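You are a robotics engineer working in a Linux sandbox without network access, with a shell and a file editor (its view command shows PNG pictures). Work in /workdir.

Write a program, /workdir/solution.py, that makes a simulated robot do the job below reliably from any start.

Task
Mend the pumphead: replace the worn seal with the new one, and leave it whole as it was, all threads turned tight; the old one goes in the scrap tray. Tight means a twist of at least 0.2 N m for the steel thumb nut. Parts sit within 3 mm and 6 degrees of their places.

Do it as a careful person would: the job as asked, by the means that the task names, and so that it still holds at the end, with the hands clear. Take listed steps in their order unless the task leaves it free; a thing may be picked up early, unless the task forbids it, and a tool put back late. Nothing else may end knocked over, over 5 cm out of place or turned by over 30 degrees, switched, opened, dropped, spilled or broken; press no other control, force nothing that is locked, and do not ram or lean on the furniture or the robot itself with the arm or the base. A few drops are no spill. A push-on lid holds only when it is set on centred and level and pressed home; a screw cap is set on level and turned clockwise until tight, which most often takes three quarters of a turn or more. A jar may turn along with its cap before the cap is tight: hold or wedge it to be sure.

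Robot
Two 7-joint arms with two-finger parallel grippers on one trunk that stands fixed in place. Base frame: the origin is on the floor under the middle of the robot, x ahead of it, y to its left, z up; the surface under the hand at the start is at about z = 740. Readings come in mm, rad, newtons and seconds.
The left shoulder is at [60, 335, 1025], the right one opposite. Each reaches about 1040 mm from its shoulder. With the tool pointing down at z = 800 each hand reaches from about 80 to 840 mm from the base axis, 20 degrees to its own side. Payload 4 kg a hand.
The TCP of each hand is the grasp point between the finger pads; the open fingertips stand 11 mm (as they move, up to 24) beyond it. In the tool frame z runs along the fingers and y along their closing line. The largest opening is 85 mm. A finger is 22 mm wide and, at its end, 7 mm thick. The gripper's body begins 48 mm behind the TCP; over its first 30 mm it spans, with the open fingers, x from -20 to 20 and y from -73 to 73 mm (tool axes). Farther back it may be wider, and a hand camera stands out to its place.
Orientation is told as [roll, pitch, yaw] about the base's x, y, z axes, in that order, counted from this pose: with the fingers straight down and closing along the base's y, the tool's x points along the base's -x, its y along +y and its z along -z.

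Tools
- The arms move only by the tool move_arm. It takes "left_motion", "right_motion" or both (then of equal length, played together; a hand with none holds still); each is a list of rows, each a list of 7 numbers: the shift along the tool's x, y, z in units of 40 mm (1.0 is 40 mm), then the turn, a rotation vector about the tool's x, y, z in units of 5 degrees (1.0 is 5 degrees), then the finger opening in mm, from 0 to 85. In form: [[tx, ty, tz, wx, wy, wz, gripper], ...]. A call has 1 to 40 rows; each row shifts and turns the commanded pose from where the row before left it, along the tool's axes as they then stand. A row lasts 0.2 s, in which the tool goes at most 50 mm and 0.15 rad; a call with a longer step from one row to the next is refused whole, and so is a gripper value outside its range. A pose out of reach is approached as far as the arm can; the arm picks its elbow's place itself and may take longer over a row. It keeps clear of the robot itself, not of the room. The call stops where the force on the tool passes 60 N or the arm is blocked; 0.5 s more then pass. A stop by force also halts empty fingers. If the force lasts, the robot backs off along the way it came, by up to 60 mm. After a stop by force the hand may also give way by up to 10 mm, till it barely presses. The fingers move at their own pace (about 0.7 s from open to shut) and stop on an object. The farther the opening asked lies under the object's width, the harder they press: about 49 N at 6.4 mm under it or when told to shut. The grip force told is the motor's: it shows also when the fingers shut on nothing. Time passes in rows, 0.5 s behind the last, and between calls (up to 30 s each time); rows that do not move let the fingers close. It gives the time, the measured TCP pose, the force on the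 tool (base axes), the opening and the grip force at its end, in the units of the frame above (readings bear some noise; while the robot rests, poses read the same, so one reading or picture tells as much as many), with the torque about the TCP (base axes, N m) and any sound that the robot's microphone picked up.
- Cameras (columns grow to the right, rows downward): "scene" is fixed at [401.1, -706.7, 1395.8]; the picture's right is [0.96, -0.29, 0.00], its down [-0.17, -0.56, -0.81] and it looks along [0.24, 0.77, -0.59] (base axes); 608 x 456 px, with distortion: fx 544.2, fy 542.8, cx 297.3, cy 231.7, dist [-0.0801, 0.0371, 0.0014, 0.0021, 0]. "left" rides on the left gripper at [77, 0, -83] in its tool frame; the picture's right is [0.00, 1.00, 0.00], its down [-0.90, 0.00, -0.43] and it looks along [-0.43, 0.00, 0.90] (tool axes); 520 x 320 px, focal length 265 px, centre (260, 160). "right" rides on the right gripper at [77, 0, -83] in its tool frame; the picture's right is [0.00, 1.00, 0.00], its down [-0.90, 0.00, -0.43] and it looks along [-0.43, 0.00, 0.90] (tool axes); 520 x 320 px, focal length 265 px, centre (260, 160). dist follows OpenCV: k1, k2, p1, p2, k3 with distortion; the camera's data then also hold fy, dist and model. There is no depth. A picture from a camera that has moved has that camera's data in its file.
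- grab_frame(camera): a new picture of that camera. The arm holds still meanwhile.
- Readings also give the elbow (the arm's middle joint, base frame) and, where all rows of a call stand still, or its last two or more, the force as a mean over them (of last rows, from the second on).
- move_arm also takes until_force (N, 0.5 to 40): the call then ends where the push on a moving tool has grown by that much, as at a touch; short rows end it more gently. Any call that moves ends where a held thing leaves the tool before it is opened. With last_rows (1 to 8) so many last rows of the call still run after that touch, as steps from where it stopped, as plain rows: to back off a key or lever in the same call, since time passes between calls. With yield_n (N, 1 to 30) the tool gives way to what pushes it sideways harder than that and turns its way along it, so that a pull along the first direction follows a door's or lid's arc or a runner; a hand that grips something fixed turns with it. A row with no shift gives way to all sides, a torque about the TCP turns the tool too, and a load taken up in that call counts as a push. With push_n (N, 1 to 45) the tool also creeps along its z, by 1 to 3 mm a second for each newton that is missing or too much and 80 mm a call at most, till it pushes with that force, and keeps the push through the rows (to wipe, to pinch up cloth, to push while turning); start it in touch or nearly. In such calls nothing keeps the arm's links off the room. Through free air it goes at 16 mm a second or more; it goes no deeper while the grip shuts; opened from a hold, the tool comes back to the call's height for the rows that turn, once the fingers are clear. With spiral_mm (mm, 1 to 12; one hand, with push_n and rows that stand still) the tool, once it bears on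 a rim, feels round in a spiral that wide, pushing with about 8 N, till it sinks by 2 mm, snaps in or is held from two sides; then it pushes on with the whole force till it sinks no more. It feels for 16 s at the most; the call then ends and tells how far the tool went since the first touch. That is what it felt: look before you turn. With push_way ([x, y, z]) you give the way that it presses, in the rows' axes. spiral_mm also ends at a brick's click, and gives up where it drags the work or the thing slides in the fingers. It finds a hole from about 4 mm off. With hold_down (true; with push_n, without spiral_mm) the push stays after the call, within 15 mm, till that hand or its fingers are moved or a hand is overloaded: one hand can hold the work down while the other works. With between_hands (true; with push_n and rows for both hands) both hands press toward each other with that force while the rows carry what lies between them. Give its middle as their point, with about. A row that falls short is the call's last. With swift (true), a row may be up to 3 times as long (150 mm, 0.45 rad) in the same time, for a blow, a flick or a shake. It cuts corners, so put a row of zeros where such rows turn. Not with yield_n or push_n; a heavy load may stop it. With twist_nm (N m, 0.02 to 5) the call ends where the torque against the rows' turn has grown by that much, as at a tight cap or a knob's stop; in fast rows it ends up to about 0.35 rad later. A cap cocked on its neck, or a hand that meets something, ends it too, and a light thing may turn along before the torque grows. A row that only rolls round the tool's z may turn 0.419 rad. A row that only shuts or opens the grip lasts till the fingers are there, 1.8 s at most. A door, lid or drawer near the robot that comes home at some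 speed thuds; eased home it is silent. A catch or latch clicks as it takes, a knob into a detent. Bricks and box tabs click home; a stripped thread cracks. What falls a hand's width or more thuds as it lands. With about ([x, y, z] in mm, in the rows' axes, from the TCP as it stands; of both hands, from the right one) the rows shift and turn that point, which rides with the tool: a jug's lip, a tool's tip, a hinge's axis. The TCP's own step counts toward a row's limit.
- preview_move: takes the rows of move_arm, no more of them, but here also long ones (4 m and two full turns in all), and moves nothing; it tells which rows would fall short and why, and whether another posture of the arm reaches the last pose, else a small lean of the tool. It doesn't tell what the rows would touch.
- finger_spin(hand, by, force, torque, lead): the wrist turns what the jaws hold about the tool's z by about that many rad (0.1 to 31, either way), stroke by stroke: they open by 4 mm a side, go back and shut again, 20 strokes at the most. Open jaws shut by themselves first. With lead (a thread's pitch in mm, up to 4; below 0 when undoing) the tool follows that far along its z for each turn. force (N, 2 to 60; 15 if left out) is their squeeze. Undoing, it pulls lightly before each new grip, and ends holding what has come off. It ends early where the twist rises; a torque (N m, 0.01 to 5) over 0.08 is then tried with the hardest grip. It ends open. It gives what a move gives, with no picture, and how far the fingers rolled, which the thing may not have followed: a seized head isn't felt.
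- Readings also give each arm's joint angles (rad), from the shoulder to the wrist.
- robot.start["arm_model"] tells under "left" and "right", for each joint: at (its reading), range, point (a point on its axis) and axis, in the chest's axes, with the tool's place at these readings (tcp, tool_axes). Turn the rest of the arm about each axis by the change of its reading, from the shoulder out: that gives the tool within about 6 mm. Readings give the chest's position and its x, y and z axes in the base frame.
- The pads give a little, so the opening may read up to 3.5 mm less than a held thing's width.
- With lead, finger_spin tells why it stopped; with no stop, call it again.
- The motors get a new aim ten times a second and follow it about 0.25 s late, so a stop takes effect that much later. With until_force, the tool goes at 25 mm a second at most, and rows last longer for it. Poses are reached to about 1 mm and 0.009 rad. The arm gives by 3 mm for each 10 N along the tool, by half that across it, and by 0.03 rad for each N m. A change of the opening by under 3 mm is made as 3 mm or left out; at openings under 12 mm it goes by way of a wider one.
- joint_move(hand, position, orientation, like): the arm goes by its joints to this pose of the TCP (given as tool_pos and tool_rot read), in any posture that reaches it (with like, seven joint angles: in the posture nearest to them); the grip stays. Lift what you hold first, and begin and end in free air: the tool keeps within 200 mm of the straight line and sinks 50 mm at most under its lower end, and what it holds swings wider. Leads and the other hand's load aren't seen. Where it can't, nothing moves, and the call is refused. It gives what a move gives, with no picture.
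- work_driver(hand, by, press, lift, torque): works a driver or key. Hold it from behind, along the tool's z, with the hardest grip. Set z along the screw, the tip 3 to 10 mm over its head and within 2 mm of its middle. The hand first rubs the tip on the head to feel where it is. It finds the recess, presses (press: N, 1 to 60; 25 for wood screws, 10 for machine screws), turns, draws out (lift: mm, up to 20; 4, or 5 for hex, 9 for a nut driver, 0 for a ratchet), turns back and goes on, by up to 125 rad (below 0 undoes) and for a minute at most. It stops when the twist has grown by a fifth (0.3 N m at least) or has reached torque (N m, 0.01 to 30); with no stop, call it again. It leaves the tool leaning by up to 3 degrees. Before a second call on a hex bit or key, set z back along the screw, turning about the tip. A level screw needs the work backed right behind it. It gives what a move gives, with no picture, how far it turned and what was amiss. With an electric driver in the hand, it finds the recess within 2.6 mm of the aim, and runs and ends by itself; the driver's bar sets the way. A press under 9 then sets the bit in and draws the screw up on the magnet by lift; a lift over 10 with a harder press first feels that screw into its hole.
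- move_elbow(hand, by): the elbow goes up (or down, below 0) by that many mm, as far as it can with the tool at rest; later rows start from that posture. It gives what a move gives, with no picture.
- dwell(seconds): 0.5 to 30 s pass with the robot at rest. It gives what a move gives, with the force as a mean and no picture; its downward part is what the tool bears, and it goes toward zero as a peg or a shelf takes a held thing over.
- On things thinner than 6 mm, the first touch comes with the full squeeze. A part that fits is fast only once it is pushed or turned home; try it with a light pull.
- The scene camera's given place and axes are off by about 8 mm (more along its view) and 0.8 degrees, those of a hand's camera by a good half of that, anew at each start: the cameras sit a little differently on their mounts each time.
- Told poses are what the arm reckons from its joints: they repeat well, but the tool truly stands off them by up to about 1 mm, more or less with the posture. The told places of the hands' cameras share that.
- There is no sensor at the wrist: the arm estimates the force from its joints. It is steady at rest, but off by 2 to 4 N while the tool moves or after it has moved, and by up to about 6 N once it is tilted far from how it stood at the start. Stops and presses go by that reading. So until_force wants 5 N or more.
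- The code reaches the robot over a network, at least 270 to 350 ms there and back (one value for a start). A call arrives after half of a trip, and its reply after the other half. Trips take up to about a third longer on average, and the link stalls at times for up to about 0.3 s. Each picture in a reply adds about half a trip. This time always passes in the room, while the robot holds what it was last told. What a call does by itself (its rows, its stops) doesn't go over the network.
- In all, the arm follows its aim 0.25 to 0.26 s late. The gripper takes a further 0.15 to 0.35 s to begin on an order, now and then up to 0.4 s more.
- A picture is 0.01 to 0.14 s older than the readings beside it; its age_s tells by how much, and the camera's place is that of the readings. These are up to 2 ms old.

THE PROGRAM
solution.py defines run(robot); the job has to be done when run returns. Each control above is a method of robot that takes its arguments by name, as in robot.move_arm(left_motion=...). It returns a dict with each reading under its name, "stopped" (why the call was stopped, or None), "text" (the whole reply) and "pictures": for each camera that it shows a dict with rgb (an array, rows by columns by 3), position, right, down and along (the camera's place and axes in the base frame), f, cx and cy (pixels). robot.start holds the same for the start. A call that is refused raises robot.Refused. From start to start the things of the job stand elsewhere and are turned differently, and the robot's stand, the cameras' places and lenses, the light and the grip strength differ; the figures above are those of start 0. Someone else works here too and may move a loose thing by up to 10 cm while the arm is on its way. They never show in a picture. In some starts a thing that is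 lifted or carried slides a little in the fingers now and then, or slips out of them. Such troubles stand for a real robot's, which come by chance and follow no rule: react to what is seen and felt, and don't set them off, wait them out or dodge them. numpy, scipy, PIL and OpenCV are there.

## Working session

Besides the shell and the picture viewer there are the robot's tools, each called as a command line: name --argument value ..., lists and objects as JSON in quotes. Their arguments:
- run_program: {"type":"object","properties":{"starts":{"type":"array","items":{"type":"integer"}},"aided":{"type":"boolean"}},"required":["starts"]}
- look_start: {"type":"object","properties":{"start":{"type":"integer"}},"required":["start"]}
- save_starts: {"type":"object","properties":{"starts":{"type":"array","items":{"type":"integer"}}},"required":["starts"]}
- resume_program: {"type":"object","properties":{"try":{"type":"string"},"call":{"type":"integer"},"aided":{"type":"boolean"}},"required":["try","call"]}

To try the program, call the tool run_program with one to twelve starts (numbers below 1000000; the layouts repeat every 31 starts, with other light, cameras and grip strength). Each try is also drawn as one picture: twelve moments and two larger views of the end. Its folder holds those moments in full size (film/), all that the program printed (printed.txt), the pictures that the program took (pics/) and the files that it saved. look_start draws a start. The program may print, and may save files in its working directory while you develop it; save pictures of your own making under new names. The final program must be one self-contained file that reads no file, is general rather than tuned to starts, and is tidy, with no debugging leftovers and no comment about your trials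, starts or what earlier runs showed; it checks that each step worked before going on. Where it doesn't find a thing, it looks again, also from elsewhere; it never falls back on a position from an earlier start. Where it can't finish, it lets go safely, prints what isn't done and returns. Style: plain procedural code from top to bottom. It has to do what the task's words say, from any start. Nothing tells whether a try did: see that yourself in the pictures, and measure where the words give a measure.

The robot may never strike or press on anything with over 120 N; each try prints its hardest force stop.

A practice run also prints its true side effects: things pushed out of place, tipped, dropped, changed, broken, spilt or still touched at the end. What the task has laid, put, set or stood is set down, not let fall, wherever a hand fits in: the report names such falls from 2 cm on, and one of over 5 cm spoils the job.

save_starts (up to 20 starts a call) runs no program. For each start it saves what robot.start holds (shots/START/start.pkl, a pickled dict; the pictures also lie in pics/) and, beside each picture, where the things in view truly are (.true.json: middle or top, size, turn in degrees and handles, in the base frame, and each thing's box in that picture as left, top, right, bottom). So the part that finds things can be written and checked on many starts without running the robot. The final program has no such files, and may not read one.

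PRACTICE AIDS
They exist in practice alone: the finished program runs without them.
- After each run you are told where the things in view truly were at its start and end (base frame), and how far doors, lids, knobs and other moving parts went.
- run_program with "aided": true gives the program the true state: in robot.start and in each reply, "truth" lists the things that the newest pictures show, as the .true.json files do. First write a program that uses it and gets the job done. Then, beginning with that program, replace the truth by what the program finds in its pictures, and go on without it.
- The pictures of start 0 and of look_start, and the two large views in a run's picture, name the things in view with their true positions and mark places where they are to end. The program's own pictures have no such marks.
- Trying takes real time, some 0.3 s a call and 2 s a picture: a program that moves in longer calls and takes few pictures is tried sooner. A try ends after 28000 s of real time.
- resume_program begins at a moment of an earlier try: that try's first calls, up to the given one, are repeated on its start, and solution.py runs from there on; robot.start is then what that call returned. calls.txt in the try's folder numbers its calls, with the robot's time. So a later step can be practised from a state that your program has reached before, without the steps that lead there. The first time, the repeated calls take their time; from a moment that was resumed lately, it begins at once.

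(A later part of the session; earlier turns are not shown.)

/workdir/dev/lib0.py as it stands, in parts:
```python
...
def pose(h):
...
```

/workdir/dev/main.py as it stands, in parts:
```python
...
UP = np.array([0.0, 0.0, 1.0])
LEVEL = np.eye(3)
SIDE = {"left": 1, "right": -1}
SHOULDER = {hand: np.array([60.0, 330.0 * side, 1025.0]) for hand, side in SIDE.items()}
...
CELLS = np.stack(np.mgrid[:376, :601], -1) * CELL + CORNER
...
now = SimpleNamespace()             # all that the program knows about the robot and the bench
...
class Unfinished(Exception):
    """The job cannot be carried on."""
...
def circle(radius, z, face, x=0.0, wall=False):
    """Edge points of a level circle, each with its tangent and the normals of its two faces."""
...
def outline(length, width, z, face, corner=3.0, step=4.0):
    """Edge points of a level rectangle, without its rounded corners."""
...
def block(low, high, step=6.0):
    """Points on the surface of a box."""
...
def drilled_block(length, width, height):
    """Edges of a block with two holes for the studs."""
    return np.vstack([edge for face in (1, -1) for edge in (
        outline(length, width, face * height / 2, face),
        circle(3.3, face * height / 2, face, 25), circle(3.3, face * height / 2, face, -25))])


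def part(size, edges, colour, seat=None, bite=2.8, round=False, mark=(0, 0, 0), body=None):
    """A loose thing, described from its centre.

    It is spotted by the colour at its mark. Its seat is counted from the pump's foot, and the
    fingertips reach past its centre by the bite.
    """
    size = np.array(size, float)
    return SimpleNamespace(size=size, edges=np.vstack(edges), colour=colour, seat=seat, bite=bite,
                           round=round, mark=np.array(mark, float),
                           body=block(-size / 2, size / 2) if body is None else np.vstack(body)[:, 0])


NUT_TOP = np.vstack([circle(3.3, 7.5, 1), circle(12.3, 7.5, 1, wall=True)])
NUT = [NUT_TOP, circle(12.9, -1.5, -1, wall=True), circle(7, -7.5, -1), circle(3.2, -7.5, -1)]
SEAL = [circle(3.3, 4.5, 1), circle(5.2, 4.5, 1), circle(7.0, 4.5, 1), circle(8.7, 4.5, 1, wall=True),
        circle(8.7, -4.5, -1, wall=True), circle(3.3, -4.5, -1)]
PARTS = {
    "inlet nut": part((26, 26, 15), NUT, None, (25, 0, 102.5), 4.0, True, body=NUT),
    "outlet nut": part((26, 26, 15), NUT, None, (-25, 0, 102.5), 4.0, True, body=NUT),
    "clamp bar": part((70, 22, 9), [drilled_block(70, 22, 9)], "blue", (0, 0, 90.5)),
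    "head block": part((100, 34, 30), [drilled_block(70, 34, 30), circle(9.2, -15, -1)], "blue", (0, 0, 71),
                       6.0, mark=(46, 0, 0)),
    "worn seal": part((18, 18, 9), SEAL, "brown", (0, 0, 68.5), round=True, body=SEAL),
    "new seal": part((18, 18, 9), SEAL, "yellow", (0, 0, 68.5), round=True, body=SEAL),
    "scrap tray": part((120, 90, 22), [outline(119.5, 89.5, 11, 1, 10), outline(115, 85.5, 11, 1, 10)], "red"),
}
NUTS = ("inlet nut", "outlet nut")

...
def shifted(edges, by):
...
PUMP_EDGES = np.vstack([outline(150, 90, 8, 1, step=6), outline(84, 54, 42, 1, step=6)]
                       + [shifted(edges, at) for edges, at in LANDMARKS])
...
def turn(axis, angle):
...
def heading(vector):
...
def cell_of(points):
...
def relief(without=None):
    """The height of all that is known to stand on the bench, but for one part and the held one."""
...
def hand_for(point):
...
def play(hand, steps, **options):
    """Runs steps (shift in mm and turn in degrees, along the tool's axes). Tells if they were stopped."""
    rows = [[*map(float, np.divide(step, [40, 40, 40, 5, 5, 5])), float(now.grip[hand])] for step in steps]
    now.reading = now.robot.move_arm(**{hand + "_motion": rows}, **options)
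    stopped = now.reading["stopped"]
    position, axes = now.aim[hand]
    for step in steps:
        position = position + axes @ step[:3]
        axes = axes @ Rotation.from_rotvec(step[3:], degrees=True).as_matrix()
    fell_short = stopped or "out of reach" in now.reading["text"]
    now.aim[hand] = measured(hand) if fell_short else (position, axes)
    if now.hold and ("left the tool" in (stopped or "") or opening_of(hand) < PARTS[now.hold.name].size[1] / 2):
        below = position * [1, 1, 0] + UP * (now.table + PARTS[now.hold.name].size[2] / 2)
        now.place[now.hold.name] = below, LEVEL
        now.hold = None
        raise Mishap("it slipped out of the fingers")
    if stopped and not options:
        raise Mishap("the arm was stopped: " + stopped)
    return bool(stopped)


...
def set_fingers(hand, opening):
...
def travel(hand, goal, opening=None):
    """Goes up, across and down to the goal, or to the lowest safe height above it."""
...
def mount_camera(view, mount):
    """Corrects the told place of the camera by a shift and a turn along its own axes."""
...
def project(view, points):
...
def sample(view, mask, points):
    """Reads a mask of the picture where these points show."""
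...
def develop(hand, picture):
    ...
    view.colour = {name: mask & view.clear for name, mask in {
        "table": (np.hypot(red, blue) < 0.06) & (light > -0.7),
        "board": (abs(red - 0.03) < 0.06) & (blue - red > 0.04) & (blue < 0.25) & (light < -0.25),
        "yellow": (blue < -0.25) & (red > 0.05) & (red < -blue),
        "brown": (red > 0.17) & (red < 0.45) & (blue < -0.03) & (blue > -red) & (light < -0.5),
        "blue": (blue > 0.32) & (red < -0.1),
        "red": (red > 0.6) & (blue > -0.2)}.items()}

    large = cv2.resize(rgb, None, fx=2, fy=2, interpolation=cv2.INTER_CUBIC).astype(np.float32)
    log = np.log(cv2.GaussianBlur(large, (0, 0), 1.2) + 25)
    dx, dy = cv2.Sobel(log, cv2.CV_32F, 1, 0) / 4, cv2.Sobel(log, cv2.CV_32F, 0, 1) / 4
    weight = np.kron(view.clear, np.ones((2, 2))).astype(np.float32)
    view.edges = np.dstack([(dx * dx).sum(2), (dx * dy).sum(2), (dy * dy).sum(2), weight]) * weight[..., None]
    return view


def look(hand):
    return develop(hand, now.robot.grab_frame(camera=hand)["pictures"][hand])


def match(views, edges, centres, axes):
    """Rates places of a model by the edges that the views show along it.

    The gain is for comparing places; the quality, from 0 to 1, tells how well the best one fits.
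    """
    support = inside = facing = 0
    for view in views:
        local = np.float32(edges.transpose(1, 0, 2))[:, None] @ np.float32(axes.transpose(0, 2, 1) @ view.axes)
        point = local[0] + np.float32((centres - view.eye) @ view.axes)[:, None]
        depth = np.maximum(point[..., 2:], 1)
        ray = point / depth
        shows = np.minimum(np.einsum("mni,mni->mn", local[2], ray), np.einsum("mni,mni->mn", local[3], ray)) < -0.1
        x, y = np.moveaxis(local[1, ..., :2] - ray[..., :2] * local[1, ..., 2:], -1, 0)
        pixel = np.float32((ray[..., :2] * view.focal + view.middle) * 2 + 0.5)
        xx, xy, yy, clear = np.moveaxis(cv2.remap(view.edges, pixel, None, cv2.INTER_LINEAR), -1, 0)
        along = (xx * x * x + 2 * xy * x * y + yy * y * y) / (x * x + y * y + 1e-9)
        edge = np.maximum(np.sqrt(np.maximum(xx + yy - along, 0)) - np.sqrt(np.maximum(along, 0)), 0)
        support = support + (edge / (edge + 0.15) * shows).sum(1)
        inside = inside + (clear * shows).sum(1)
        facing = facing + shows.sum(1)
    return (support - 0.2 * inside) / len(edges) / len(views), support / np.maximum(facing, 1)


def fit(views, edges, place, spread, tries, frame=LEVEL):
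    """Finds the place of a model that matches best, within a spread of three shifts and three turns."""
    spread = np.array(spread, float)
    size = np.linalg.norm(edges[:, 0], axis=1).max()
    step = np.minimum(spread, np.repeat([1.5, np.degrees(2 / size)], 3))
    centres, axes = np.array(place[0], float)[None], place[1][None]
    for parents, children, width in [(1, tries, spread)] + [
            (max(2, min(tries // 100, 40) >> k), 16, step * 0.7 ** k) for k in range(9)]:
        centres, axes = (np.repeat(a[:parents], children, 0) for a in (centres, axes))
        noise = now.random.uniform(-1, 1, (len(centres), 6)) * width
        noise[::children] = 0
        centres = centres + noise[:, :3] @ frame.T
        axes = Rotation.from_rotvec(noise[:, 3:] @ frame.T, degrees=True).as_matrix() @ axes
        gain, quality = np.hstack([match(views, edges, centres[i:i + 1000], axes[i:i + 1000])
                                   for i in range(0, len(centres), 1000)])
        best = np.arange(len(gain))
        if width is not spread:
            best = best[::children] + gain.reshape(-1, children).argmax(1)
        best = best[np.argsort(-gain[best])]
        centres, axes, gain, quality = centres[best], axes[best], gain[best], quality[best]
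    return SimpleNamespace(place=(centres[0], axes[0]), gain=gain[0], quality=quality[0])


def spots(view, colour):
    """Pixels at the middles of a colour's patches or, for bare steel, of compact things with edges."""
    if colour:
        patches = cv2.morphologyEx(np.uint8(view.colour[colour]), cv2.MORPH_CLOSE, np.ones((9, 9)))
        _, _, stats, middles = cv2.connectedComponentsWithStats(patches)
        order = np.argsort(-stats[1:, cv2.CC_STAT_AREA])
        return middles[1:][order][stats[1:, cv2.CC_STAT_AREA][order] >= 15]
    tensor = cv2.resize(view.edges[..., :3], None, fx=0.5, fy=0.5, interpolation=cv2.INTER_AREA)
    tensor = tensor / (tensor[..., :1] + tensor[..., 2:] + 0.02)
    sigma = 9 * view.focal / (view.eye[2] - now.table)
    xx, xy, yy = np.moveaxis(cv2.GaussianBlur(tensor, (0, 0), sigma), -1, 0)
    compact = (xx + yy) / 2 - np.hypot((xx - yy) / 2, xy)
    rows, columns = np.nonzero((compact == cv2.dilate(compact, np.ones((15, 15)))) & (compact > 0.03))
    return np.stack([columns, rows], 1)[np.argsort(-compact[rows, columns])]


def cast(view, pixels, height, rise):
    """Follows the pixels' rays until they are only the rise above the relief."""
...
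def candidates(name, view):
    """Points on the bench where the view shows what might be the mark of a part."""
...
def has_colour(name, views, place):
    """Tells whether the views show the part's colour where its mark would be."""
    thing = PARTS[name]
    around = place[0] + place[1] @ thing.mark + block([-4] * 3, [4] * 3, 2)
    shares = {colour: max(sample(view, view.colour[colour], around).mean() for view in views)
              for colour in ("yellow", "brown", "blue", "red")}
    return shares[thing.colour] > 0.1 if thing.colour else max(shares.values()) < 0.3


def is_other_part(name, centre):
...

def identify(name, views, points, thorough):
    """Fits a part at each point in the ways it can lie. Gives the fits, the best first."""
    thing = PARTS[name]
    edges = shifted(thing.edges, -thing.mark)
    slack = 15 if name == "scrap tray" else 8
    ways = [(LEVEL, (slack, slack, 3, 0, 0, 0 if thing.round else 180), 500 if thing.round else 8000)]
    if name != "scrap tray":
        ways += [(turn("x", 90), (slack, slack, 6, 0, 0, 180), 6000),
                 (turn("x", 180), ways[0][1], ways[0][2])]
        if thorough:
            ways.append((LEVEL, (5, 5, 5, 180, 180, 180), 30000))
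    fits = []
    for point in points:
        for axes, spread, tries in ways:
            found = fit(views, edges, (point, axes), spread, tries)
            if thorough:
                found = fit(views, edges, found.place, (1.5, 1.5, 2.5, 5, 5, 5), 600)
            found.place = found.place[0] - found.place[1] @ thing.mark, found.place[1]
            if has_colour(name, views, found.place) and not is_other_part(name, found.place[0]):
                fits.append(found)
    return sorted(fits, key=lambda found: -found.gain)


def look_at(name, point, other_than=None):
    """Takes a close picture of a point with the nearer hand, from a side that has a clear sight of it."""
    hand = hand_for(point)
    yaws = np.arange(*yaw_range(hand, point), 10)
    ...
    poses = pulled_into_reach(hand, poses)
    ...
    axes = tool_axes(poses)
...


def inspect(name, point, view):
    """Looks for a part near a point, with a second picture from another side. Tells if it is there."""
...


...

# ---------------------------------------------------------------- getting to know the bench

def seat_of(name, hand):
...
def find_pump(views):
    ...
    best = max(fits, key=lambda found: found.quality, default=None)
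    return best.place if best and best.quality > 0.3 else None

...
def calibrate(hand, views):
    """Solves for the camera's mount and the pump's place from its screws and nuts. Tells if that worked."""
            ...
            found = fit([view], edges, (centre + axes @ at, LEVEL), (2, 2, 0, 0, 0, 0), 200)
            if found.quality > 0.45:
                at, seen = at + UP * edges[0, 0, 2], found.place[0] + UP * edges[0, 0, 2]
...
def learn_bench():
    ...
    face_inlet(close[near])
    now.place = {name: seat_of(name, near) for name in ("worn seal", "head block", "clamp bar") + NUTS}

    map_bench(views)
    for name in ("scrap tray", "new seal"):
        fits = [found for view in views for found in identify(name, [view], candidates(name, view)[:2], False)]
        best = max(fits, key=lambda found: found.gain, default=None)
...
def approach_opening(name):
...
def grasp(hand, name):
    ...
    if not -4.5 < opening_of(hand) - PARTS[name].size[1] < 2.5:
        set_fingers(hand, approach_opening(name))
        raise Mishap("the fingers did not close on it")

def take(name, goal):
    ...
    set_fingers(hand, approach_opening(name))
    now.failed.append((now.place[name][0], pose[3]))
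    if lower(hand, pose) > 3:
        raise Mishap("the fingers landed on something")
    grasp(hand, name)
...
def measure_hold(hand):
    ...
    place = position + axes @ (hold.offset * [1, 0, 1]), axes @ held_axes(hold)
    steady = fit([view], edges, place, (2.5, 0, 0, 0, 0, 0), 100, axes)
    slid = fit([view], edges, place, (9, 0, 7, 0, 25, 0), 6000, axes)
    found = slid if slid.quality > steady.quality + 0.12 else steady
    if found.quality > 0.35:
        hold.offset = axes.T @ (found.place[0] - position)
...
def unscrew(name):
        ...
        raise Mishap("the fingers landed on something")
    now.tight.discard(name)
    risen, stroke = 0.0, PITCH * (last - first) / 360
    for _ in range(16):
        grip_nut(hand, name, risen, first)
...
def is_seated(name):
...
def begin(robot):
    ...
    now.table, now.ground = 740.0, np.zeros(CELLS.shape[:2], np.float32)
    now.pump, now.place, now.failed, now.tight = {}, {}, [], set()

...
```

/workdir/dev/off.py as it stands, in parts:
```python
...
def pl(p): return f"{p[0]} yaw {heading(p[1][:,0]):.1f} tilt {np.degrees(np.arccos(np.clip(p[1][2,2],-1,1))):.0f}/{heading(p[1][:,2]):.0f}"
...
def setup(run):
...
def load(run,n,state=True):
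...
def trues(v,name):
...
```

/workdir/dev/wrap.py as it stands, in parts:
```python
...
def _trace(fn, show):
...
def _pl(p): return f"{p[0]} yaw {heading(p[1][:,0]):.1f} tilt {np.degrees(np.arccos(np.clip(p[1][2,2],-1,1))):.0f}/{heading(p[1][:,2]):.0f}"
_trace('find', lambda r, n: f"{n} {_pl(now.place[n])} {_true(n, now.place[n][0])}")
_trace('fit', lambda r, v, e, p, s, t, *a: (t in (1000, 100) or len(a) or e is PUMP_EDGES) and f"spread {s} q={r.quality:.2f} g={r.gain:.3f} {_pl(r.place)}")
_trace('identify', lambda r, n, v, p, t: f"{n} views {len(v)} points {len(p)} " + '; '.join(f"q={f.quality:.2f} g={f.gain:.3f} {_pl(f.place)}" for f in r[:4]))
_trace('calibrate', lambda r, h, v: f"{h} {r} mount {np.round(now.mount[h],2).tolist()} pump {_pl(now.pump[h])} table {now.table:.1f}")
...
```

View /tmp/m1.png

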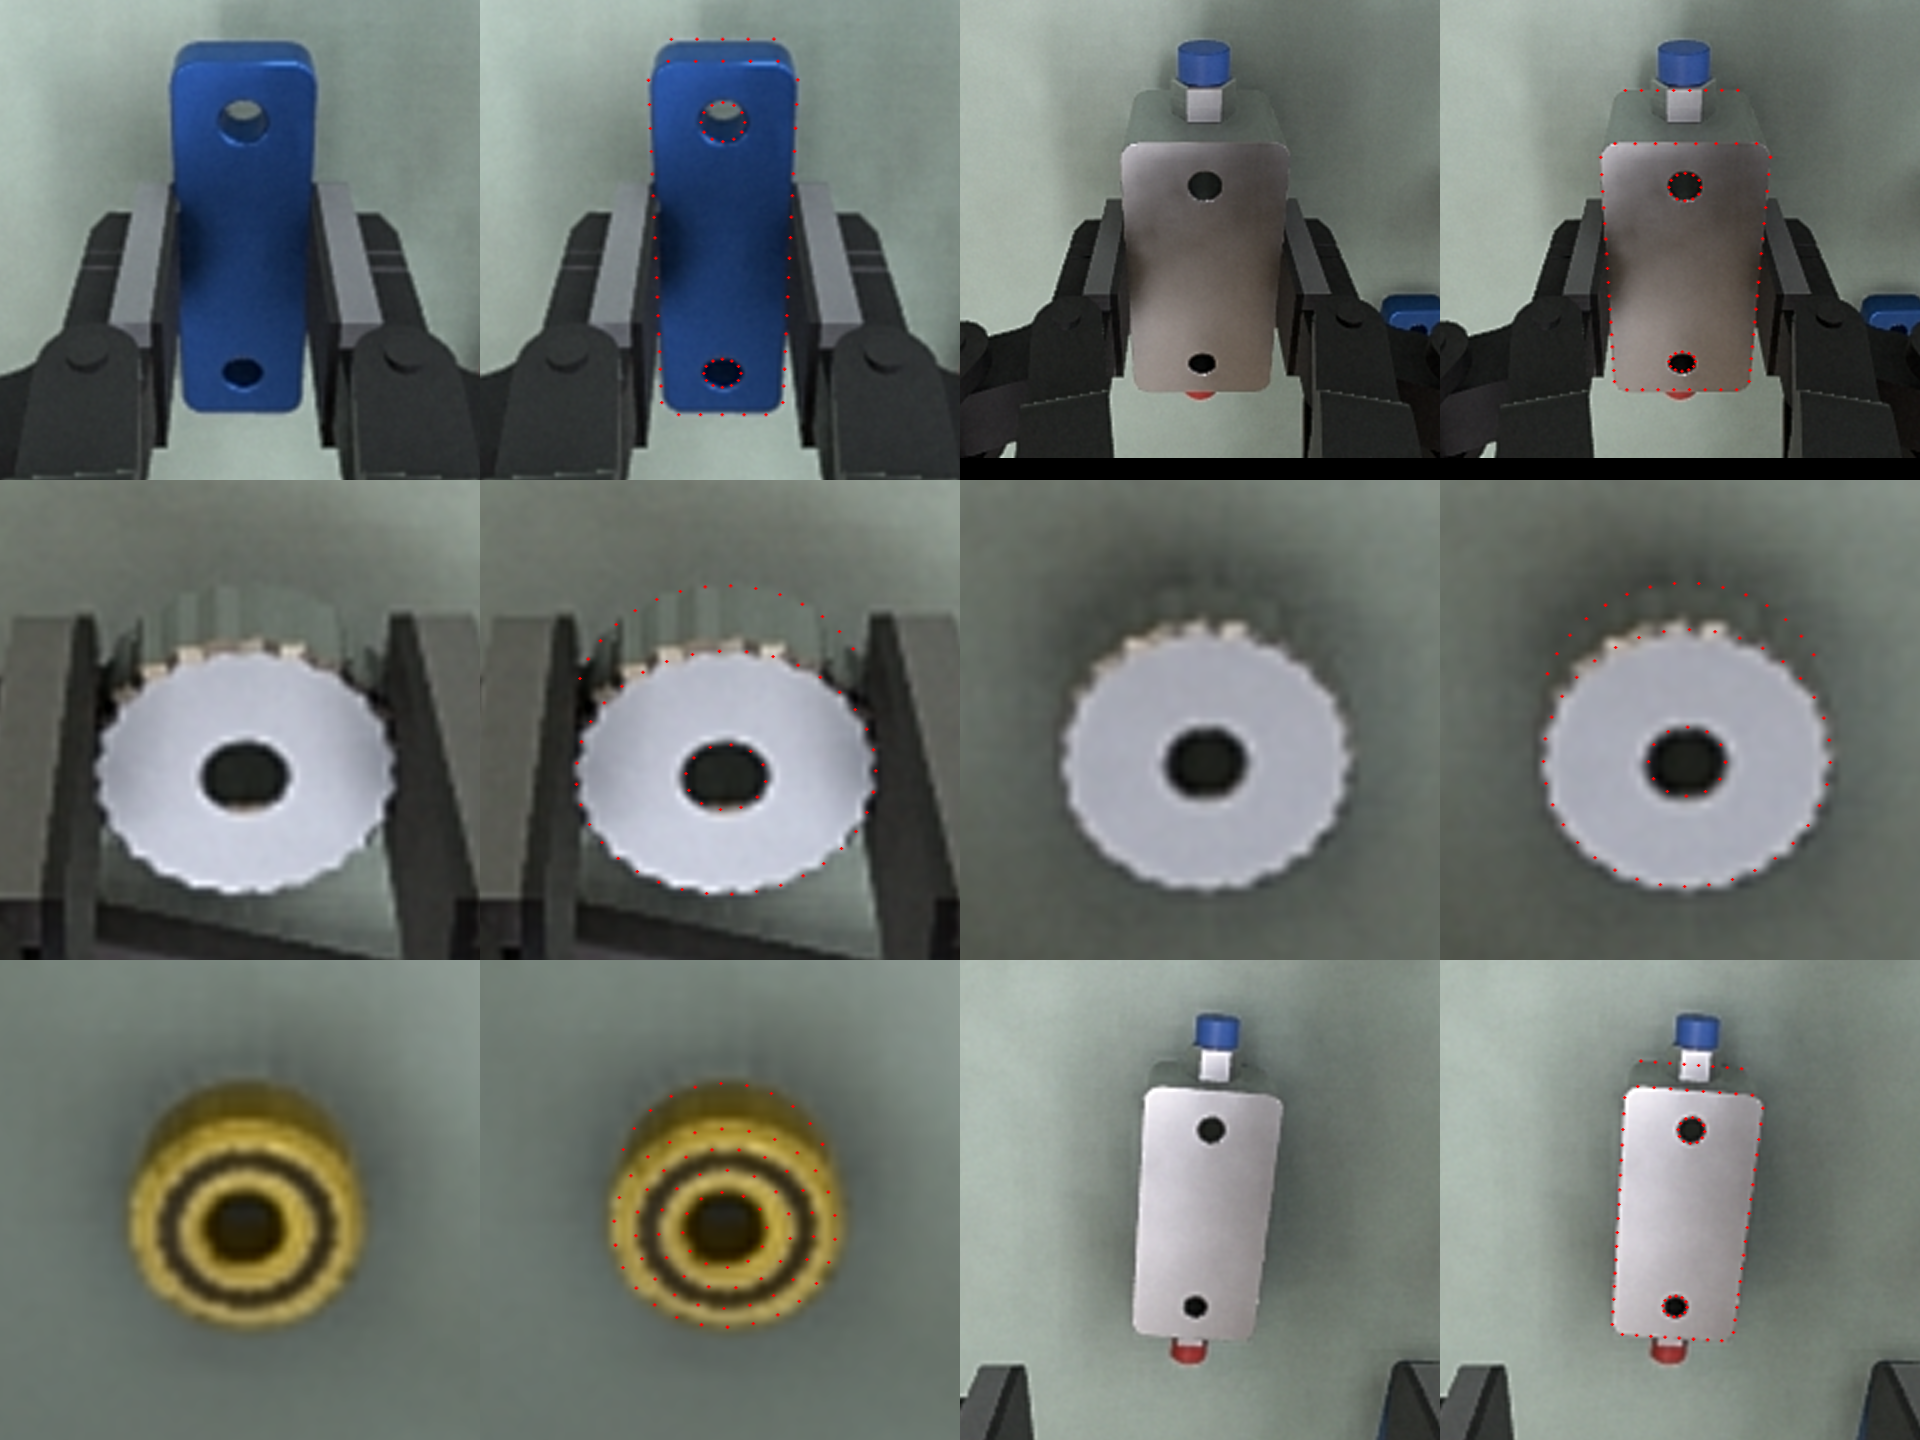

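```bash
cd /workdir/dev && cp main.py main_v1.py && python - <<'EOF'
import re
s=open('main.py').read()
old=s[s.index("    large = cv2.resize(rgb, None"):s.index("def look(hand):")]
new='''    large = cv2.resize(rgb, None, fx=2, fy=2, interpolation=cv2.INTER_CUBIC).astype(np.float32)
    log = np.log(cv2.GaussianBlur(large, (0, 0), 1.2) + 40)
    dx, dy = cv2.Sobel(log, cv2.CV_32F, 1, 0) / 4, cv2.Sobel(log, cv2.CV_32F, 0, 1) / 4
    xx, xy, yy = (dx * dx).sum(2), (dx * dy).sum(2), (dy * dy).sum(2)
    crest = cv2.dilate(np.sqrt(xx + yy), np.ones((7, 7))) + 0.08
    view.edges = np.dstack([xx, xy, yy, crest]) * np.kron(view.clear, np.ones((2, 2), np.float32))[..., None]
    return view


'''
s=s.replace(old,new)
old=s[s.index("def match(views"):s.index("def fit(views")]
new='''def match(views, edges, centres, axes):
    """Rates places of a model by the edges that the views show along it.

    The gain is for comparing places. The quality, from 0 to 1, is the share of edges found in the
    direction in which the fewest are found.
    """
    gain = found = wanted = 0
    for view in views:
        local = np.float32(edges.transpose(1, 0, 2))[:, None] @ np.float32(axes.transpose(0, 2, 1) @ view.axes)
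        point = local[0] + np.float32((centres - view.eye) @ view.axes)[:, None]
        ray = point / np.maximum(point[..., 2:], 1)
        shows = np.minimum(np.einsum("mni,mni->mn", local[2], ray), np.einsum("mni,mni->mn", local[3], ray)) < -0.1
        x, y = np.moveaxis(local[1, ..., :2] - ray[..., :2] * local[1, ..., 2:], -1, 0)
        x, y = (x, y) / (np.hypot(x, y) + 1e-6)
        pixel = np.float32((ray[..., :2] * view.focal + view.middle) * 2 + 0.5)
        xx, xy, yy, crest = np.moveaxis(cv2.remap(view.edges, pixel, None, cv2.INTER_LINEAR), -1, 0)
        along = xx * x * x + 2 * xy * x * y + yy * y * y
        edge = np.maximum(np.sqrt(np.maximum(xx + yy - along, 0)) - np.sqrt(np.maximum(along, 0)), 0)
        edge = (edge / (edge + 0.12) + 2 * edge / np.maximum(crest, 0.08)) / 3
        shows &= crest > 0
        gain = gain + ((edge - 0.15) * shows).mean(1) / len(views)
        ways = np.stack([x ** 4, y ** 4, (x + y) ** 4 / 4, (x - y) ** 4 / 4]) * shows
        found, wanted = found + (ways * edge).sum(2), wanted + ways.sum(2)
    return gain, (found / (wanted + len(edges) / 100)).min(0)


'''
s=s.replace(old,new)
open('main.py','w').write(s)
EOF
cat > b1.py <<'EOF'
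# collects (view, name, true place) cases
from off import *
import os
def cases(runs,names,maxd=240,held=None):
    for run in runs:
        setup(run)
        for f in sorted(glob.glob(run+'/v*.pkl')):
            n=int(f[-7:-4]); d=pickle.load(open(f,'rb'))
            if not d['state']['mount'][d['hand']].any() or not d['truth']: continue
            v=None
            for name in names:
                h=d['state']['hold']; ish=bool(h and h.name.split()[-1]==name.split()[-1])
                if held is not None and held!=ish: continue
                v=v or load(run,n)
                for t in trues(v,name):
                    px=project(v,t[0]); dist=np.linalg.norm(t[0]-v.eye)
                    if ish and dist>130: continue
                    if not(40<px[0]<480 and 30<px[1]<260) or dist>maxd or t[2]>2: continue
                    if not sample(v,v.clear,t[0][None])[0,0]: continue
                    if name=='worn seal' and any(o['name']=='steel head block' and o['centre'][2]>800 and np.hypot(*(np.array(o['centre'])-t[0])[:2])<10 for o in v.truth): continue
                    yield os.path.basename(run),v,name,t
if __name__=='__main__':
    runs=sorted(glob.glob('/workdir/runs/018*'))
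    for name in ('inlet nut','clamp bar','head block','new seal','worn seal'):
      for held in (False,True):
        R=[]
        for run,v,_,t in cases(runs,[name],held=held):
            E=PARTS[name].edges
            a=fit([v],E,t[:2],(3,3,0,0,0,0 if PARTS[name].round else 3),500)
            b=fit([v],E,t[:2],(6,6,8,0,0,0 if PARTS[name].round else 3),4000)
            R.append([a.quality,a.gain,np.linalg.norm(a.place[0]-t[0]),b.place[0][2]-t[0][2]])
        R=np.array(R)
        if len(R): print(name,held,len(R),'q',np.round(np.percentile(R[:,0],[0,10,50,90]),2).tolist(),'err',np.percentile(R[:,2],[50,90,100]),'dz',np.percentile(R[:,3],[0,10,50,90,100]))
EOF
time python b1.py
```

```text
inlet nut False 47 q [0.27, 0.33, 0.46, 0.54] err [0.6 1.2 1.7] dz [-4.5 -2.5 -0.9  2.2  8.8]
inlet nut True 2 q [0.36, 0.37, 0.37, 0.38] err [1.4 1.7 1.8] dz [-0.9 -0.9 -0.8 -0.8 -0.8]
clamp bar False 22 q [0.05, 0.1, 0.25, 0.41] err [0.9 1.4 3.5] dz [-8.5 -8.1 -4.4 -1.   3.2]
clamp bar True 1 q [0.54, 0.54, 0.54, 0.54] err [0.7 0.7 0.7] dz [-1. -1. -1. -1. -1.]
head block False 26 q [0.13, 0.16, 0.21, 0.47] err [0.7 1.3 2.1] dz [-9.8 -9.  -0.4  1.8  3.3]
head block True 1 q [0.51, 0.51, 0.51, 0.51] err [0.6 0.6 0.6] dz [-0.1 -0.1 -0.1 -0.1 -0.1]
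new seal False 3 q [0.57, 0.57, 0.59, 0.59] err [1.2 1.4 1.5] dz [0.4 0.4 0.7 1.5 1.7]
worn seal False 8 q [0.46, 0.49, 0.52, 0.54] err [0.5 1.  1.1] dz [-2.1 -1.   0.6  1.2  2.2]
worn seal True 1 q [0.43, 0.43, 0.43, 0.43] err [0.8 0.8 0.8] dz [-0.5 -0.5 -0.5 -0.5 -0.5]
real	0m59.304s
user	0m59.299s
sys	0m0.885s
```

```bash
cd /workdir/dev && cat > b2.py <<'EOF'
from b1 import *
runs=sorted(glob.glob('/workdir/runs/018*'))
def scan(C,label,vals,mk):
    out=[np.mean([match([v],mk(x),p[0][None],p[1][None])[0][0] for v,p in C]) for x in vals]
    print(label,' '.join(f'{x:.1f}:{o*100:.0f}' for x,o in zip(vals,out)))
def get(name,ok=lambda t:True):
    C=[]
    for run,v,_,t in cases(runs,[name],maxd=200):
        if ok(t): C.append((v,fit([v],PARTS[name].edges,t[:2],(2,2,0,0,0,0 if PARTS[name].round else 2),400).place))
    print(name,len(C)); return C
C=get('inlet nut')
scan(C,'nut r top',np.r_[2.4:4.3:.2,11.4:13.5:.2],lambda r:circle(r,7.5,1))
scan(C,'nut low z',np.r_[-4:7:.5],lambda z:circle(12.9,z,-1,wall=True))
for n in ('new seal','worn seal'):
    C=get(n)
    scan(C,'r top',np.r_[2.4:9.7:.2],lambda r:circle(r,4.5,1))
    scan(C,'low',np.r_[7.5:9.7:.2],lambda r:circle(r,-4.5,-1,wall=True))
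for n,w,h in (('clamp bar',22,9),('head block',34,30)):
    C=get(n,lambda t:t[0][2]<795)
    scan(C,'hole',np.r_[2.6:4.5:.2],lambda r:np.vstack([circle(r,h/2,1,x) for x in (25,-25)]))
    for face in (1,-1):
        def O(a,b,k):
            E=outline(70-2*a,w-2*b,face*h/2,face); return E[abs(E[:,3,k])>.5]
        scan(C,f'long side {face}',np.r_[-.6:1.7:.2],lambda d:O(0,d,1))
        scan(C,f'end {face}',np.r_[-.6:1.7:.2],lambda d:O(d,0,0))
EOF
time python b2.py
```

```text
inlet nut 37
nut r top 2.4:22 2.6:27 2.8:37 3.0:49 3.2:57 3.4:58 3.6:53 3.8:43 4.0:32 4.2:20 11.4:11 11.6:20 11.8:28 12.0:34 12.2:35 12.4:32 12.6:26 12.8:19 13.0:12 13.2:7 13.4:2
nut low z -4.0:1 -3.5:2 -3.0:4 -2.5:6 -2.0:7 -1.5:8 -1.0:7 -0.5:5 0.0:3 0.5:2 1.0:0 1.5:-1 2.0:-1 2.5:-2 3.0:-2 3.5:-2 4.0:-2 4.5:-2 5.0:-1 5.5:0 6.0:2 6.5:4
new seal 1
r top 2.4:34 2.6:46 2.8:56 3.0:61 3.2:62 3.4:57 3.6:50 3.8:39 4.0:28 4.2:15 4.4:10 4.6:19 4.8:35 5.0:48 5.2:59 5.4:63 5.6:59 5.8:44 6.0:26 6.2:22 6.4:40 6.6:55 6.8:59 7.0:56 7.2:47 7.4:33 7.6:18 7.8:7 8.0:7 8.2:15 8.4:21 8.6:27 8.8:32 9.0:36 9.2:37 9.4:37 9.6:33
low 7.5:9 7.7:10 7.9:12 8.1:15 8.3:17 8.5:18 8.7:21 8.9:20 9.1:17 9.3:14 9.5:9
worn seal 4
r top 2.4:11 2.6:13 2.8:16 3.0:19 3.2:20 3.4:21 3.6:22 3.8:22 4.0:20 4.2:18 4.4:16 4.6:22 4.8:32 5.0:43 5.2:49 5.4:48 5.6:40 5.8:27 6.0:13 6.2:11 6.4:24 6.6:37 6.8:44 7.0:47 7.2:43 7.4:32 7.6:20 7.8:11 8.0:11 8.2:16 8.4:20 8.6:23 8.8:25 9.0:23 9.2:20 9.4:17 9.6:13
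low 7.5:0 7.7:3 7.9:8 8.1:13 8.3:17 8.5:18 8.7:18 8.9:14 9.1:11 9.3:6 9.5:3
clamp bar 2
hole 2.6:22 2.8:32 3.0:42 3.2:49 3.4:52 3.6:50 3.8:42 4.0:32 4.2:23 4.4:13
long side 1 -0.6:16 -0.4:22 -0.2:28 0.0:33 0.2:34 0.4:31 0.6:26 0.8:21 1.0:15 1.2:10 1.4:5 1.6:-0
end 1 -0.6:16 -0.4:25 -0.2:35 0.0:45 0.2:49 0.4:45 0.6:36 0.8:35 1.0:31 1.2:22 1.4:14 1.6:6
long side -1 -0.6:0 -0.4:0 -0.2:0 0.0:0 0.2:0 0.4:0 0.6:0 0.8:0 1.0:0 1.2:0 1.4:0 1.6:0
end -1 -0.6:1 -0.4:7 -0.2:13 0.0:20 0.2:25 0.4:27 0.6:25 0.8:20 1.0:13 1.2:7 1.4:6 1.6:6
head block 1
hole 2.6:25 2.8:37 3.0:50 3.2:57 3.4:53 3.6:40 3.8:21 4.0:4 4.2:-5 4.4:-6
long side 1 -0.6:1 -0.4:3 -0.2:8 0.0:14 0.2:14 0.4:10 0.6:5 0.8:-0 1.0:-4 1.2:-4 1.4:-5 1.6:-5
end 1 -0.6:14 -0.4:26 -0.2:36 0.0:39 0.2:36 0.4:31 0.6:28 0.8:24 1.0:16 1.2:3 1.4:-6 1.6:-11
long side -1 -0.6:0 -0.4:0 -0.2:0 0.0:0 0.2:0 0.4:0 0.6:0 0.8:0 1.0:0 1.2:0 1.4:0 1.6:0
end -1 -0.6:2 -0.4:4 -0.2:6 0.0:6 0.2:6 0.4:3 0.6:0 0.8:-3 1.0:-6 1.2:-6 1.4:-6 1.6:-6
real	0m41.065s
user	0m41.081s
sys	0m0.600s
```

```bash
cd /workdir/dev && python - <<'EOF'
s=open('main.py').read()
def rep(a,b,n=1):
    global s
    assert s.count(a)>=1,a
    s=s.replace(a,b) if n==0 else s.replace(a,b,n)
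def sub(start,end,new):
    global s
    i=s.index(start); j=s.index(end,i); s=s[:i]+new+s[j:]
rep("circle(3.3, face * height / 2, face, 25), circle(3.3, face * height / 2, face, -25))])","circle(3.35, face * height / 2, face, 25), circle(3.35, face * height / 2, face, -25))])")
rep("circle(12.3, 7.5, 1, wall=True)","circle(12.2, 7.5, 1, wall=True)")
rep("circle(3.3, 4.5, 1), circle(5.2, 4.5, 1), circle(7.0, 4.5, 1), circle(8.7, 4.5, 1, wall=True)","circle(3.3, 4.5, 1), circle(5.3, 4.5, 1), circle(6.9, 4.5, 1), circle(8.9, 4.5, 1, wall=True)")
rep("[drilled_block(70, 22, 9)]","[drilled_block(69.5, 21.6, 9)]")
rep("[drilled_block(70, 34, 30), circle","[drilled_block(69.9, 33.8, 30), circle")
sub("def fit(views","def spots(view",'''def fit(views, edges, place, spread, tries, shift_axes=LEVEL, turn_axes=LEVEL):
    """Finds the place of a model that matches best, within a spread of three shifts and three turns."""
    spread = np.array(spread, float)
    size = np.linalg.norm(edges[:, 0], axis=1).max()
    step = np.minimum(spread, np.repeat([1.5, np.degrees(2 / size)], 3))
    step[:3] = np.maximum(step[:3], spread[:3] / 5)
    centres, axes = np.array(place[0], float)[None], place[1][None]
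    for parents, children, width in [(1, tries, spread)] + [
            (max(3, min(tries // 100, 40) >> k), 24, step * 0.75 ** k) for k in range(10)]:
        centres, axes = (np.repeat(a[:parents], children, 0) for a in (centres, axes))
        noise = now.random.uniform(-1, 1, (len(centres), 6)) * width
        noise[::children] = 0
        centres = centres + noise[:, :3] @ shift_axes.T
        axes = Rotation.from_rotvec(noise[:, 3:] @ turn_axes.T, degrees=True).as_matrix() @ axes
        gain, quality = np.hstack([match(views, edges, centres[i:i + 500], axes[i:i + 500])
                                   for i in range(0, len(centres), 500)])
        best = np.arange(len(gain))
        if width is not spread:
            best = best[::children] + gain.reshape(-1, children).argmax(1)
        best = best[np.argsort(-gain[best])]
        centres, axes, gain, quality = centres[best], axes[best], gain[best], quality[best]
    return SimpleNamespace(place=(centres[0], axes[0]), gain=gain[0], quality=quality[0])


''')
rep("""    around = place[0] + place[1] @ thing.mark + block([-4] * 3, [4] * 3, 2)
""","""    around = place[0] + place[1] @ thing.mark + block([-4] * 3, [4] * 3, 2) * (6 if name == "scrap tray" else 1)
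""")
sub("def identify(name","def look_at(name",'''def best_of(name, views, fits):
    """The fits that can be this part, the best first."""
    return sorted((found for found in fits
                   if has_colour(name, views, found.place) and not is_other_part(name, found.place[0])),
                  key=lambda found: -found.gain)


def identify(name, view, points):
    """Fits a part at each point in the ways it can lie, at any depth that is near enough."""
    thing = PARTS[name]
    edges = shifted(thing.edges, -thing.mark)
    slack = 15 if name == "scrap tray" else 7
    fits = []
    for point in points:
        sight = Rotation.align_vectors([point - view.eye], [UP])[0].as_matrix()
        for tip in thing.tips:
            spin = 0 if thing.round and tip % 180 == 0 else 180
            found = fit([view], edges, (point, turn("x", tip)), (slack, slack, 14, 0, 0, spin),
                        (6000 if thing.round else 12000) if spin else 1000, sight)
            found.place = found.place[0] - found.place[1] @ thing.mark, found.place[1]
            fits.append(found)
    return best_of(name, [view], fits)


''')
sub("def inspect(name","# ---------------------------------------------------------------- getting to know",'''def fits_near(name, view, point, radius):
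    near = [spot for spot in candidates(name, view) if np.linalg.norm((spot - point)[:2]) < radius]
    return identify(name, view, near[:6])


def inspect(name, view, first):
    """Checks a fit against a second picture from another side. Tells if the part is really there."""
    thing = PARTS[name]
    views = [view, look_at(name, first.place[0], view)]
    mark = first.place[0] + first.place[1] @ thing.mark
    guesses = [first] + [found for view in views for found in fits_near(name, view, mark, 22)[:3]]
    wobble = 20 if thing.round else 10
    fits = [fit(views, thing.edges, guess.place, (4, 4, 5, wobble, wobble, 4), 3000) for guess in guesses]
    if thing.round:
        centre = max(fits, key=lambda found: found.gain).place[0]
        fits.append(fit(views, thing.edges, (centre, LEVEL), (4, 4, 4, 180, 180, 180), 20000))
    fits = best_of(name, views, fits)
    if not fits:
        return False
    found = fit(views, thing.edges, fits[0].place, (1, 1, 2, 4, 4, 2), 1000)
    centre, axes = found.place
    if name == "clamp bar" and axes[2, 2] < 0:
        axes = axes @ turn("x", 180)
    level = fit(views, thing.edges, (centre, turn("z", heading(axes[:, 0]))), (2, 2, 4, 0, 0, 2), 1000)
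    found = level if axes[2, 2] > 0.95 and level.gain > 0.92 * found.gain else found
    if found.quality < (0.2 if thing.colour else 0.3):
        return False
    now.place[name] = level.place if found is level else (centre, axes)
    now.sure.add(name)
    return True


def confirm(name, view):
    """Tells if a part that has not been disturbed is still where it was."""
    thing = PARTS[name]
    found = fit([view], thing.edges, now.place[name], (4, 4, 0, 0, 0, 0 if thing.round else 5), 1000)
    if found.quality < (0.2 if is_seated(name) else 0.3) or not has_colour(name, [view], found.place):
        return False
    now.place[name] = found.place
    return True


def find(name):
    """Finds a part: where it is thought to be, else near there, else anywhere on the bench."""
    centre = now.place[name][0]
    view = look_at(name, centre)
    if name in now.sure and confirm(name, view):
        return
    fits = fits_near(name, view, centre, 110)
    if fits and fits[0].quality > 0.2 and inspect(name, view, fits[0]):
        return
    stations = [np.array([x, y, now.table + 180]) for x in (380, 540, 700) for y in (-390, -130, 130, 390)]
    stations.sort(key=lambda station: np.linalg.norm(station - centre))
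    for station in [centre * [1, 1, 0] + UP * (now.table + 180)] + stations:
        hand = hand_for(station)
        for winding in (15, 195):
            yaw = heading(station - SHOULDER[hand]) + SIDE[hand] * winding
            travel(hand, np.r_[station, yaw, 0], 85)
            wide, tried = look(hand), []
            for found in identify(name, wide, candidates(name, wide)[:12]):
                point = found.place[0]
                if found.quality > 0.2 and len(tried) < 2 and all(np.linalg.norm(point - t) > 30 for t in tried):
                    tried.append(point)
                    view = look_at(name, point)
                    if inspect(name, view, (fits_near(name, view, point, 50) + [found])[0]):
                        return
    raise Unfinished(f"the {name} was not found")


''')
rep("identify(name, [view], candidates(name, view)[:2], False)","identify(name, view, candidates(name, view)[:2])")
rep("""def part(size, edges, colour, seat=None, bite=2.8, round=False, mark=(0, 0, 0), body=None):""","""def part(size, edges, colour, tips, seat=None, bite=2.8, round=False, mark=(0, 0, 0), body=None):""")
rep("""    It is spotted by the colour at its mark. Its seat is counted from the pump's foot, and the
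    fingertips reach past its centre by the bite.""","""    It is spotted by the colour at its mark and can lie tipped about its x axis by any of the tips.
    Its seat is counted from the pump's foot, and the fingertips reach past its centre by the bite.""")
rep("colour=colour, seat=seat, bite=bite,","colour=colour, tips=tips, seat=seat, bite=bite,")
sub('PARTS = {','NUTS = (','''PARTS = {
    "inlet nut": part((26, 26, 15), NUT, None, (0, 45, 90, 180), (25, 0, 102.5), 4.0, True, body=NUT),
    "outlet nut": part((26, 26, 15), NUT, None, (0, 45, 90, 180), (-25, 0, 102.5), 4.0, True, body=NUT),
    "clamp bar": part((70, 22, 9), [drilled_block(69.5, 21.6, 9)], "blue", (0, 90), (0, 0, 90.5)),
    "head block": part((100, 34, 30), [drilled_block(69.9, 33.8, 30), circle(9.2, -15, -1)], "blue",
                       (0, 90, -90, 180), (0, 0, 71), 6.0, mark=(46, 0, 0)),
    "worn seal": part((18, 18, 9), SEAL, "brown", (0, 45, 90, 180), (0, 0, 68.5), round=True, body=SEAL),
    "new seal": part((18, 18, 9), SEAL, "yellow", (0, 45, 90, 180), (0, 0, 68.5), round=True, body=SEAL),
    "scrap tray": part((120, 90, 22), [outline(119.5, 89.5, 11, 1, 10), outline(115, 85.5, 11, 1, 10)], "red", (0,)),
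}
''')
rep("best.quality > 0.3 else None","best.quality > 0.2 else None")
rep("if found.quality > 0.45:","if found.quality > 0.35:")
rep("""    now.place = {name: seat_of(name, near) for name in ("worn seal", "head block", "clamp bar") + NUTS}
""","""    now.place = {name: seat_of(name, near) for name in ("worn seal", "head block", "clamp bar") + NUTS}
    now.sure = set(now.place)
""")
rep("""    now.failed.append((now.place[name][0], pose[3]))
""","""    now.failed.append((now.place[name][0], pose[3]))
    now.sure.discard(name)
""")
rep("""    now.tight.discard(name)
""","""    now.tight.discard(name)
    now.sure.discard(name)
""")
rep("""    steady = fit([view], edges, place, (2.5, 0, 0, 0, 0, 0), 100, axes)
    slid = fit([view], edges, place, (9, 0, 7, 0, 25, 0), 6000, axes)
    found = slid if slid.quality > steady.quality + 0.12 else steady
    if found.quality > 0.35:""","""    steady = fit([view], edges, place, (2.5, 0.5, 0, 0, 0, 0), 200, axes, axes)
    slid = fit([view], edges, place, (9, 0.5, 7, 0, 25, 0), 10000, axes, axes)
    found = slid if slid.gain > 1.2 * steady.gain else steady
    if found.quality > 0.2:""")
rep("""    set_fingers(hand, approach_opening(name))
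    if goal == "seat" and name in NUTS:""","""    if abs(hold.lean - pose[4]) < 10:
        now.sure.add(name)
    set_fingers(hand, approach_opening(name))
    if goal == "seat" and name in NUTS:""")
rep("""        below = position * [1, 1, 0] + UP * (now.table + PARTS[now.hold.name].size[2] / 2)
""","""        below = np.r_[position[:2], relief()[cell_of(position)] + PARTS[now.hold.name].size[2] / 2]
""")
rep("now.failed, now.tight = {}, {}, [], set()","now.failed, now.tight, now.sure = {}, {}, [], set(), set()")
open('main.py','w').write(s)
w=open('wrap.py').read()
w=w.replace("""_trace('identify', lambda r, n, v, p, t: f"{n} views {len(v)} points {len(p)} " + '; '.join(f"q={f.quality:.2f} g={f.gain:.3f} {_pl(f.place)}" for f in r[:4]))""",
"""_trace('identify', lambda r, n, v, p: len(p) and f"{n} points {len(p)} " + '; '.join(f"q={f.quality:.2f} g={f.gain:.3f} {_pl(f.place)}" for f in r[:3]))
_trace('inspect', lambda r, n, v, f: f"{n} {r} from {_pl(f.place)}")""")
w=w.replace("(t in (1000, 100) or len(a) or e is PUMP_EDGES)","((t == 1000 and len(a) == 0) or len(a) == 2 or e is PUMP_EDGES)")
open('wrap.py','w').write(w)
EOF
cat > b3.py <<'EOF'
from off import *
for run in sorted(glob.glob('/workdir/runs/018*')):
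    setup(run); fs=sorted(int(f[-7:-4]) for f in glob.glob(run+'/v*.pkl'))
    flat=np.full(CELLS.shape[:2],now.table); now.sure=set()
    for n in fs[:4]:
        v=load(run,n)
        for p in cast(v,spots(v,'blue')[:3],flat,92):
            t=time.time(); f=fit([v],PUMP_EDGES,(p-UP*92,LEVEL),(14,14,6,0,0,90),15000); print(run[-7:],n,f'{f.quality:.2f} {f.gain:.2f}',pl(f.place),round(time.time()-t,1))
    vs=[load(run,n) for n in fs[4:12]]
    setup(run); now.sure=set(); old=dict(now.mount); oldp=dict(now.pump)
    for h in SIDE:
        V=[v for v in vs if v.hand==h]
        for v in V: mount_camera(v,np.zeros(6))
        print(h,calibrate(h,V),np.round(old[h],2).tolist(),np.round(now.mount[h],2).tolist(),pl(oldp[h]),pl(now.pump[h]))
EOF
time python b3.py
```

```text
_start0 4 0.06 -0.00 [596.9 152.9 964.7] yaw -0.8 tilt 0/0 1.4
_start0 4 0.09 0.00 [593.5 143.4 969.1] yaw -7.5 tilt 0/0 1.4
_start0 4 0.08 0.00 [592.3 142.8 971.4] yaw -8.0 tilt 0/0 1.4
_start0 6 0.02 -0.01 [382.7 162.9 974.4] yaw 49.7 tilt 0/0 1.4
_start0 9 0.10 0.02 [ 597.4 -147.2  959. ] yaw -0.4 tilt 0/0 1.4
_start0 9 0.13 0.02 [ 600.6 -146.8  959.4] yaw 2.1 tilt 0/0 1.4
_start0 11 0.02 -0.00 [ 401.2 -158.9  968.4] yaw -0.9 tilt 0/0 1.4
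left True [-2.91, -2.7, 0.63, 0.21, -0.51, -0.22] [-3.13, -3.49, 0.82, 0.05, -0.45, -0.19] [687.9 -51.  739.9] yaw 89.6 tilt 0/0 [687.8 -51.  739.9] yaw 89.6 tilt 0/0
right True [-4.17, 0.49, -10.34, -0.06, 0.11, 0.11] [-4.06, 0.69, -9.77, 0.04, 0.07, 0.09] [687.2 -49.7 739.9] yaw 90.2 tilt 0/0 [687.2 -49.7 739.9] yaw 90.1 tilt 0/0
start22 4 0.09 0.00 [580.1 160.3 968.4] yaw 2.5 tilt 0/0 1.4
start22 4 0.08 0.00 [579.2 161.5 970.1] yaw 1.6 tilt 0/0 1.4
start22 9 0.12 0.03 [ 591.1 -148.7  962.4] yaw 2.1 tilt 0/0 1.3
start22 9 0.12 0.03 [ 587.3 -148.6  962. ] yaw 2.1 tilt 0/0 1.3
start22 9 0.13 0.03 [ 592.  -147.9  961.2] yaw 1.9 tilt 0/0 1.3
start22 11 0.04 0.00 [ 388.1 -155.1  969.6] yaw 1.2 tilt 0/0 1.4
start22 11 0.03 -0.00 [ 390.6 -154.3  967. ] yaw 0.1 tilt 0/0 1.4
left False [1.96, 1.07, 0.14, 0.02, 0.49, 0.2] [1.96, 1.07, 0.14, 0.02, 0.49, 0.2] [688.3 -99.9 739.6] yaw 90.4 tilt 0/0 [688.3 -99.9 739.6] yaw 90.4 tilt 0/0
right True [-1.32, 2.81, -8.57, 0.51, -0.14, -0.03] [-1.36, 2.98, -8.15, 0.58, -0.12, -0.01] [688.3 -99.2 739.6] yaw 89.8 tilt 0/0 [688.3 -99.3 739.6] yaw 89.8 tilt 0/0
_start9 4 0.03 0.05 [594.  144.2 961.8] yaw -89.7 tilt 0/0 1.4
_start9 4 0.05 0.05 [594.6 145.5 960.6] yaw 90.2 tilt 0/0 1.4
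_start9 4 0.03 0.04 [593.2 143.  963.5] yaw -89.8 tilt 0/0 1.4
_start9 6 0.05 0.00 [409.  162.  971.6] yaw 0.9 tilt 0/0 1.3
_start9 6 0.02 0.01 [407.8 151.5 972.7] yaw -0.1 tilt 0/0 1.3
_start9 6 0.05 -0.00 [407.6 159.5 967.9] yaw -5.8 tilt 0/0 1.4
_start9 9 0.01 0.02 [ 591.  -131.8  968.4] yaw 90.4 tilt 0/0 1.4
_start9 9 0.02 0.01 [ 591.2 -142.4  968.2] yaw 90.5 tilt 0/0 1.4
_start9 9 0.02 0.02 [ 592.  -136.1  966.5] yaw -89.6 tilt 0/0 1.4
_start9 11 0.09 -0.00 [ 403.7 -166.2  959.2] yaw -0.2 tilt 0/0 1.4
left True [4.6, -0.58, 5.46, -0.63, -0.01, -0.18] [4.5, -0.58, 5.69, -0.6, 0.03, -0.19] [637.4  50.4 739.7] yaw 90.1 tilt 0/0 [637.4  50.3 739.7] yaw 90.1 tilt 0/0
right True [0.74, 2.18, 6.27, 0.08, 0.38, 0.07] [0.96, 2.16, 6.34, 0.07, 0.32, 0.14] [638.1  50.6 739.7] yaw 90.3 tilt 0/0 [638.   50.6 739.7] yaw 90.2 tilt 0/0
real	0m57.699s
user	0m58.680s
sys	0m0.893s
```

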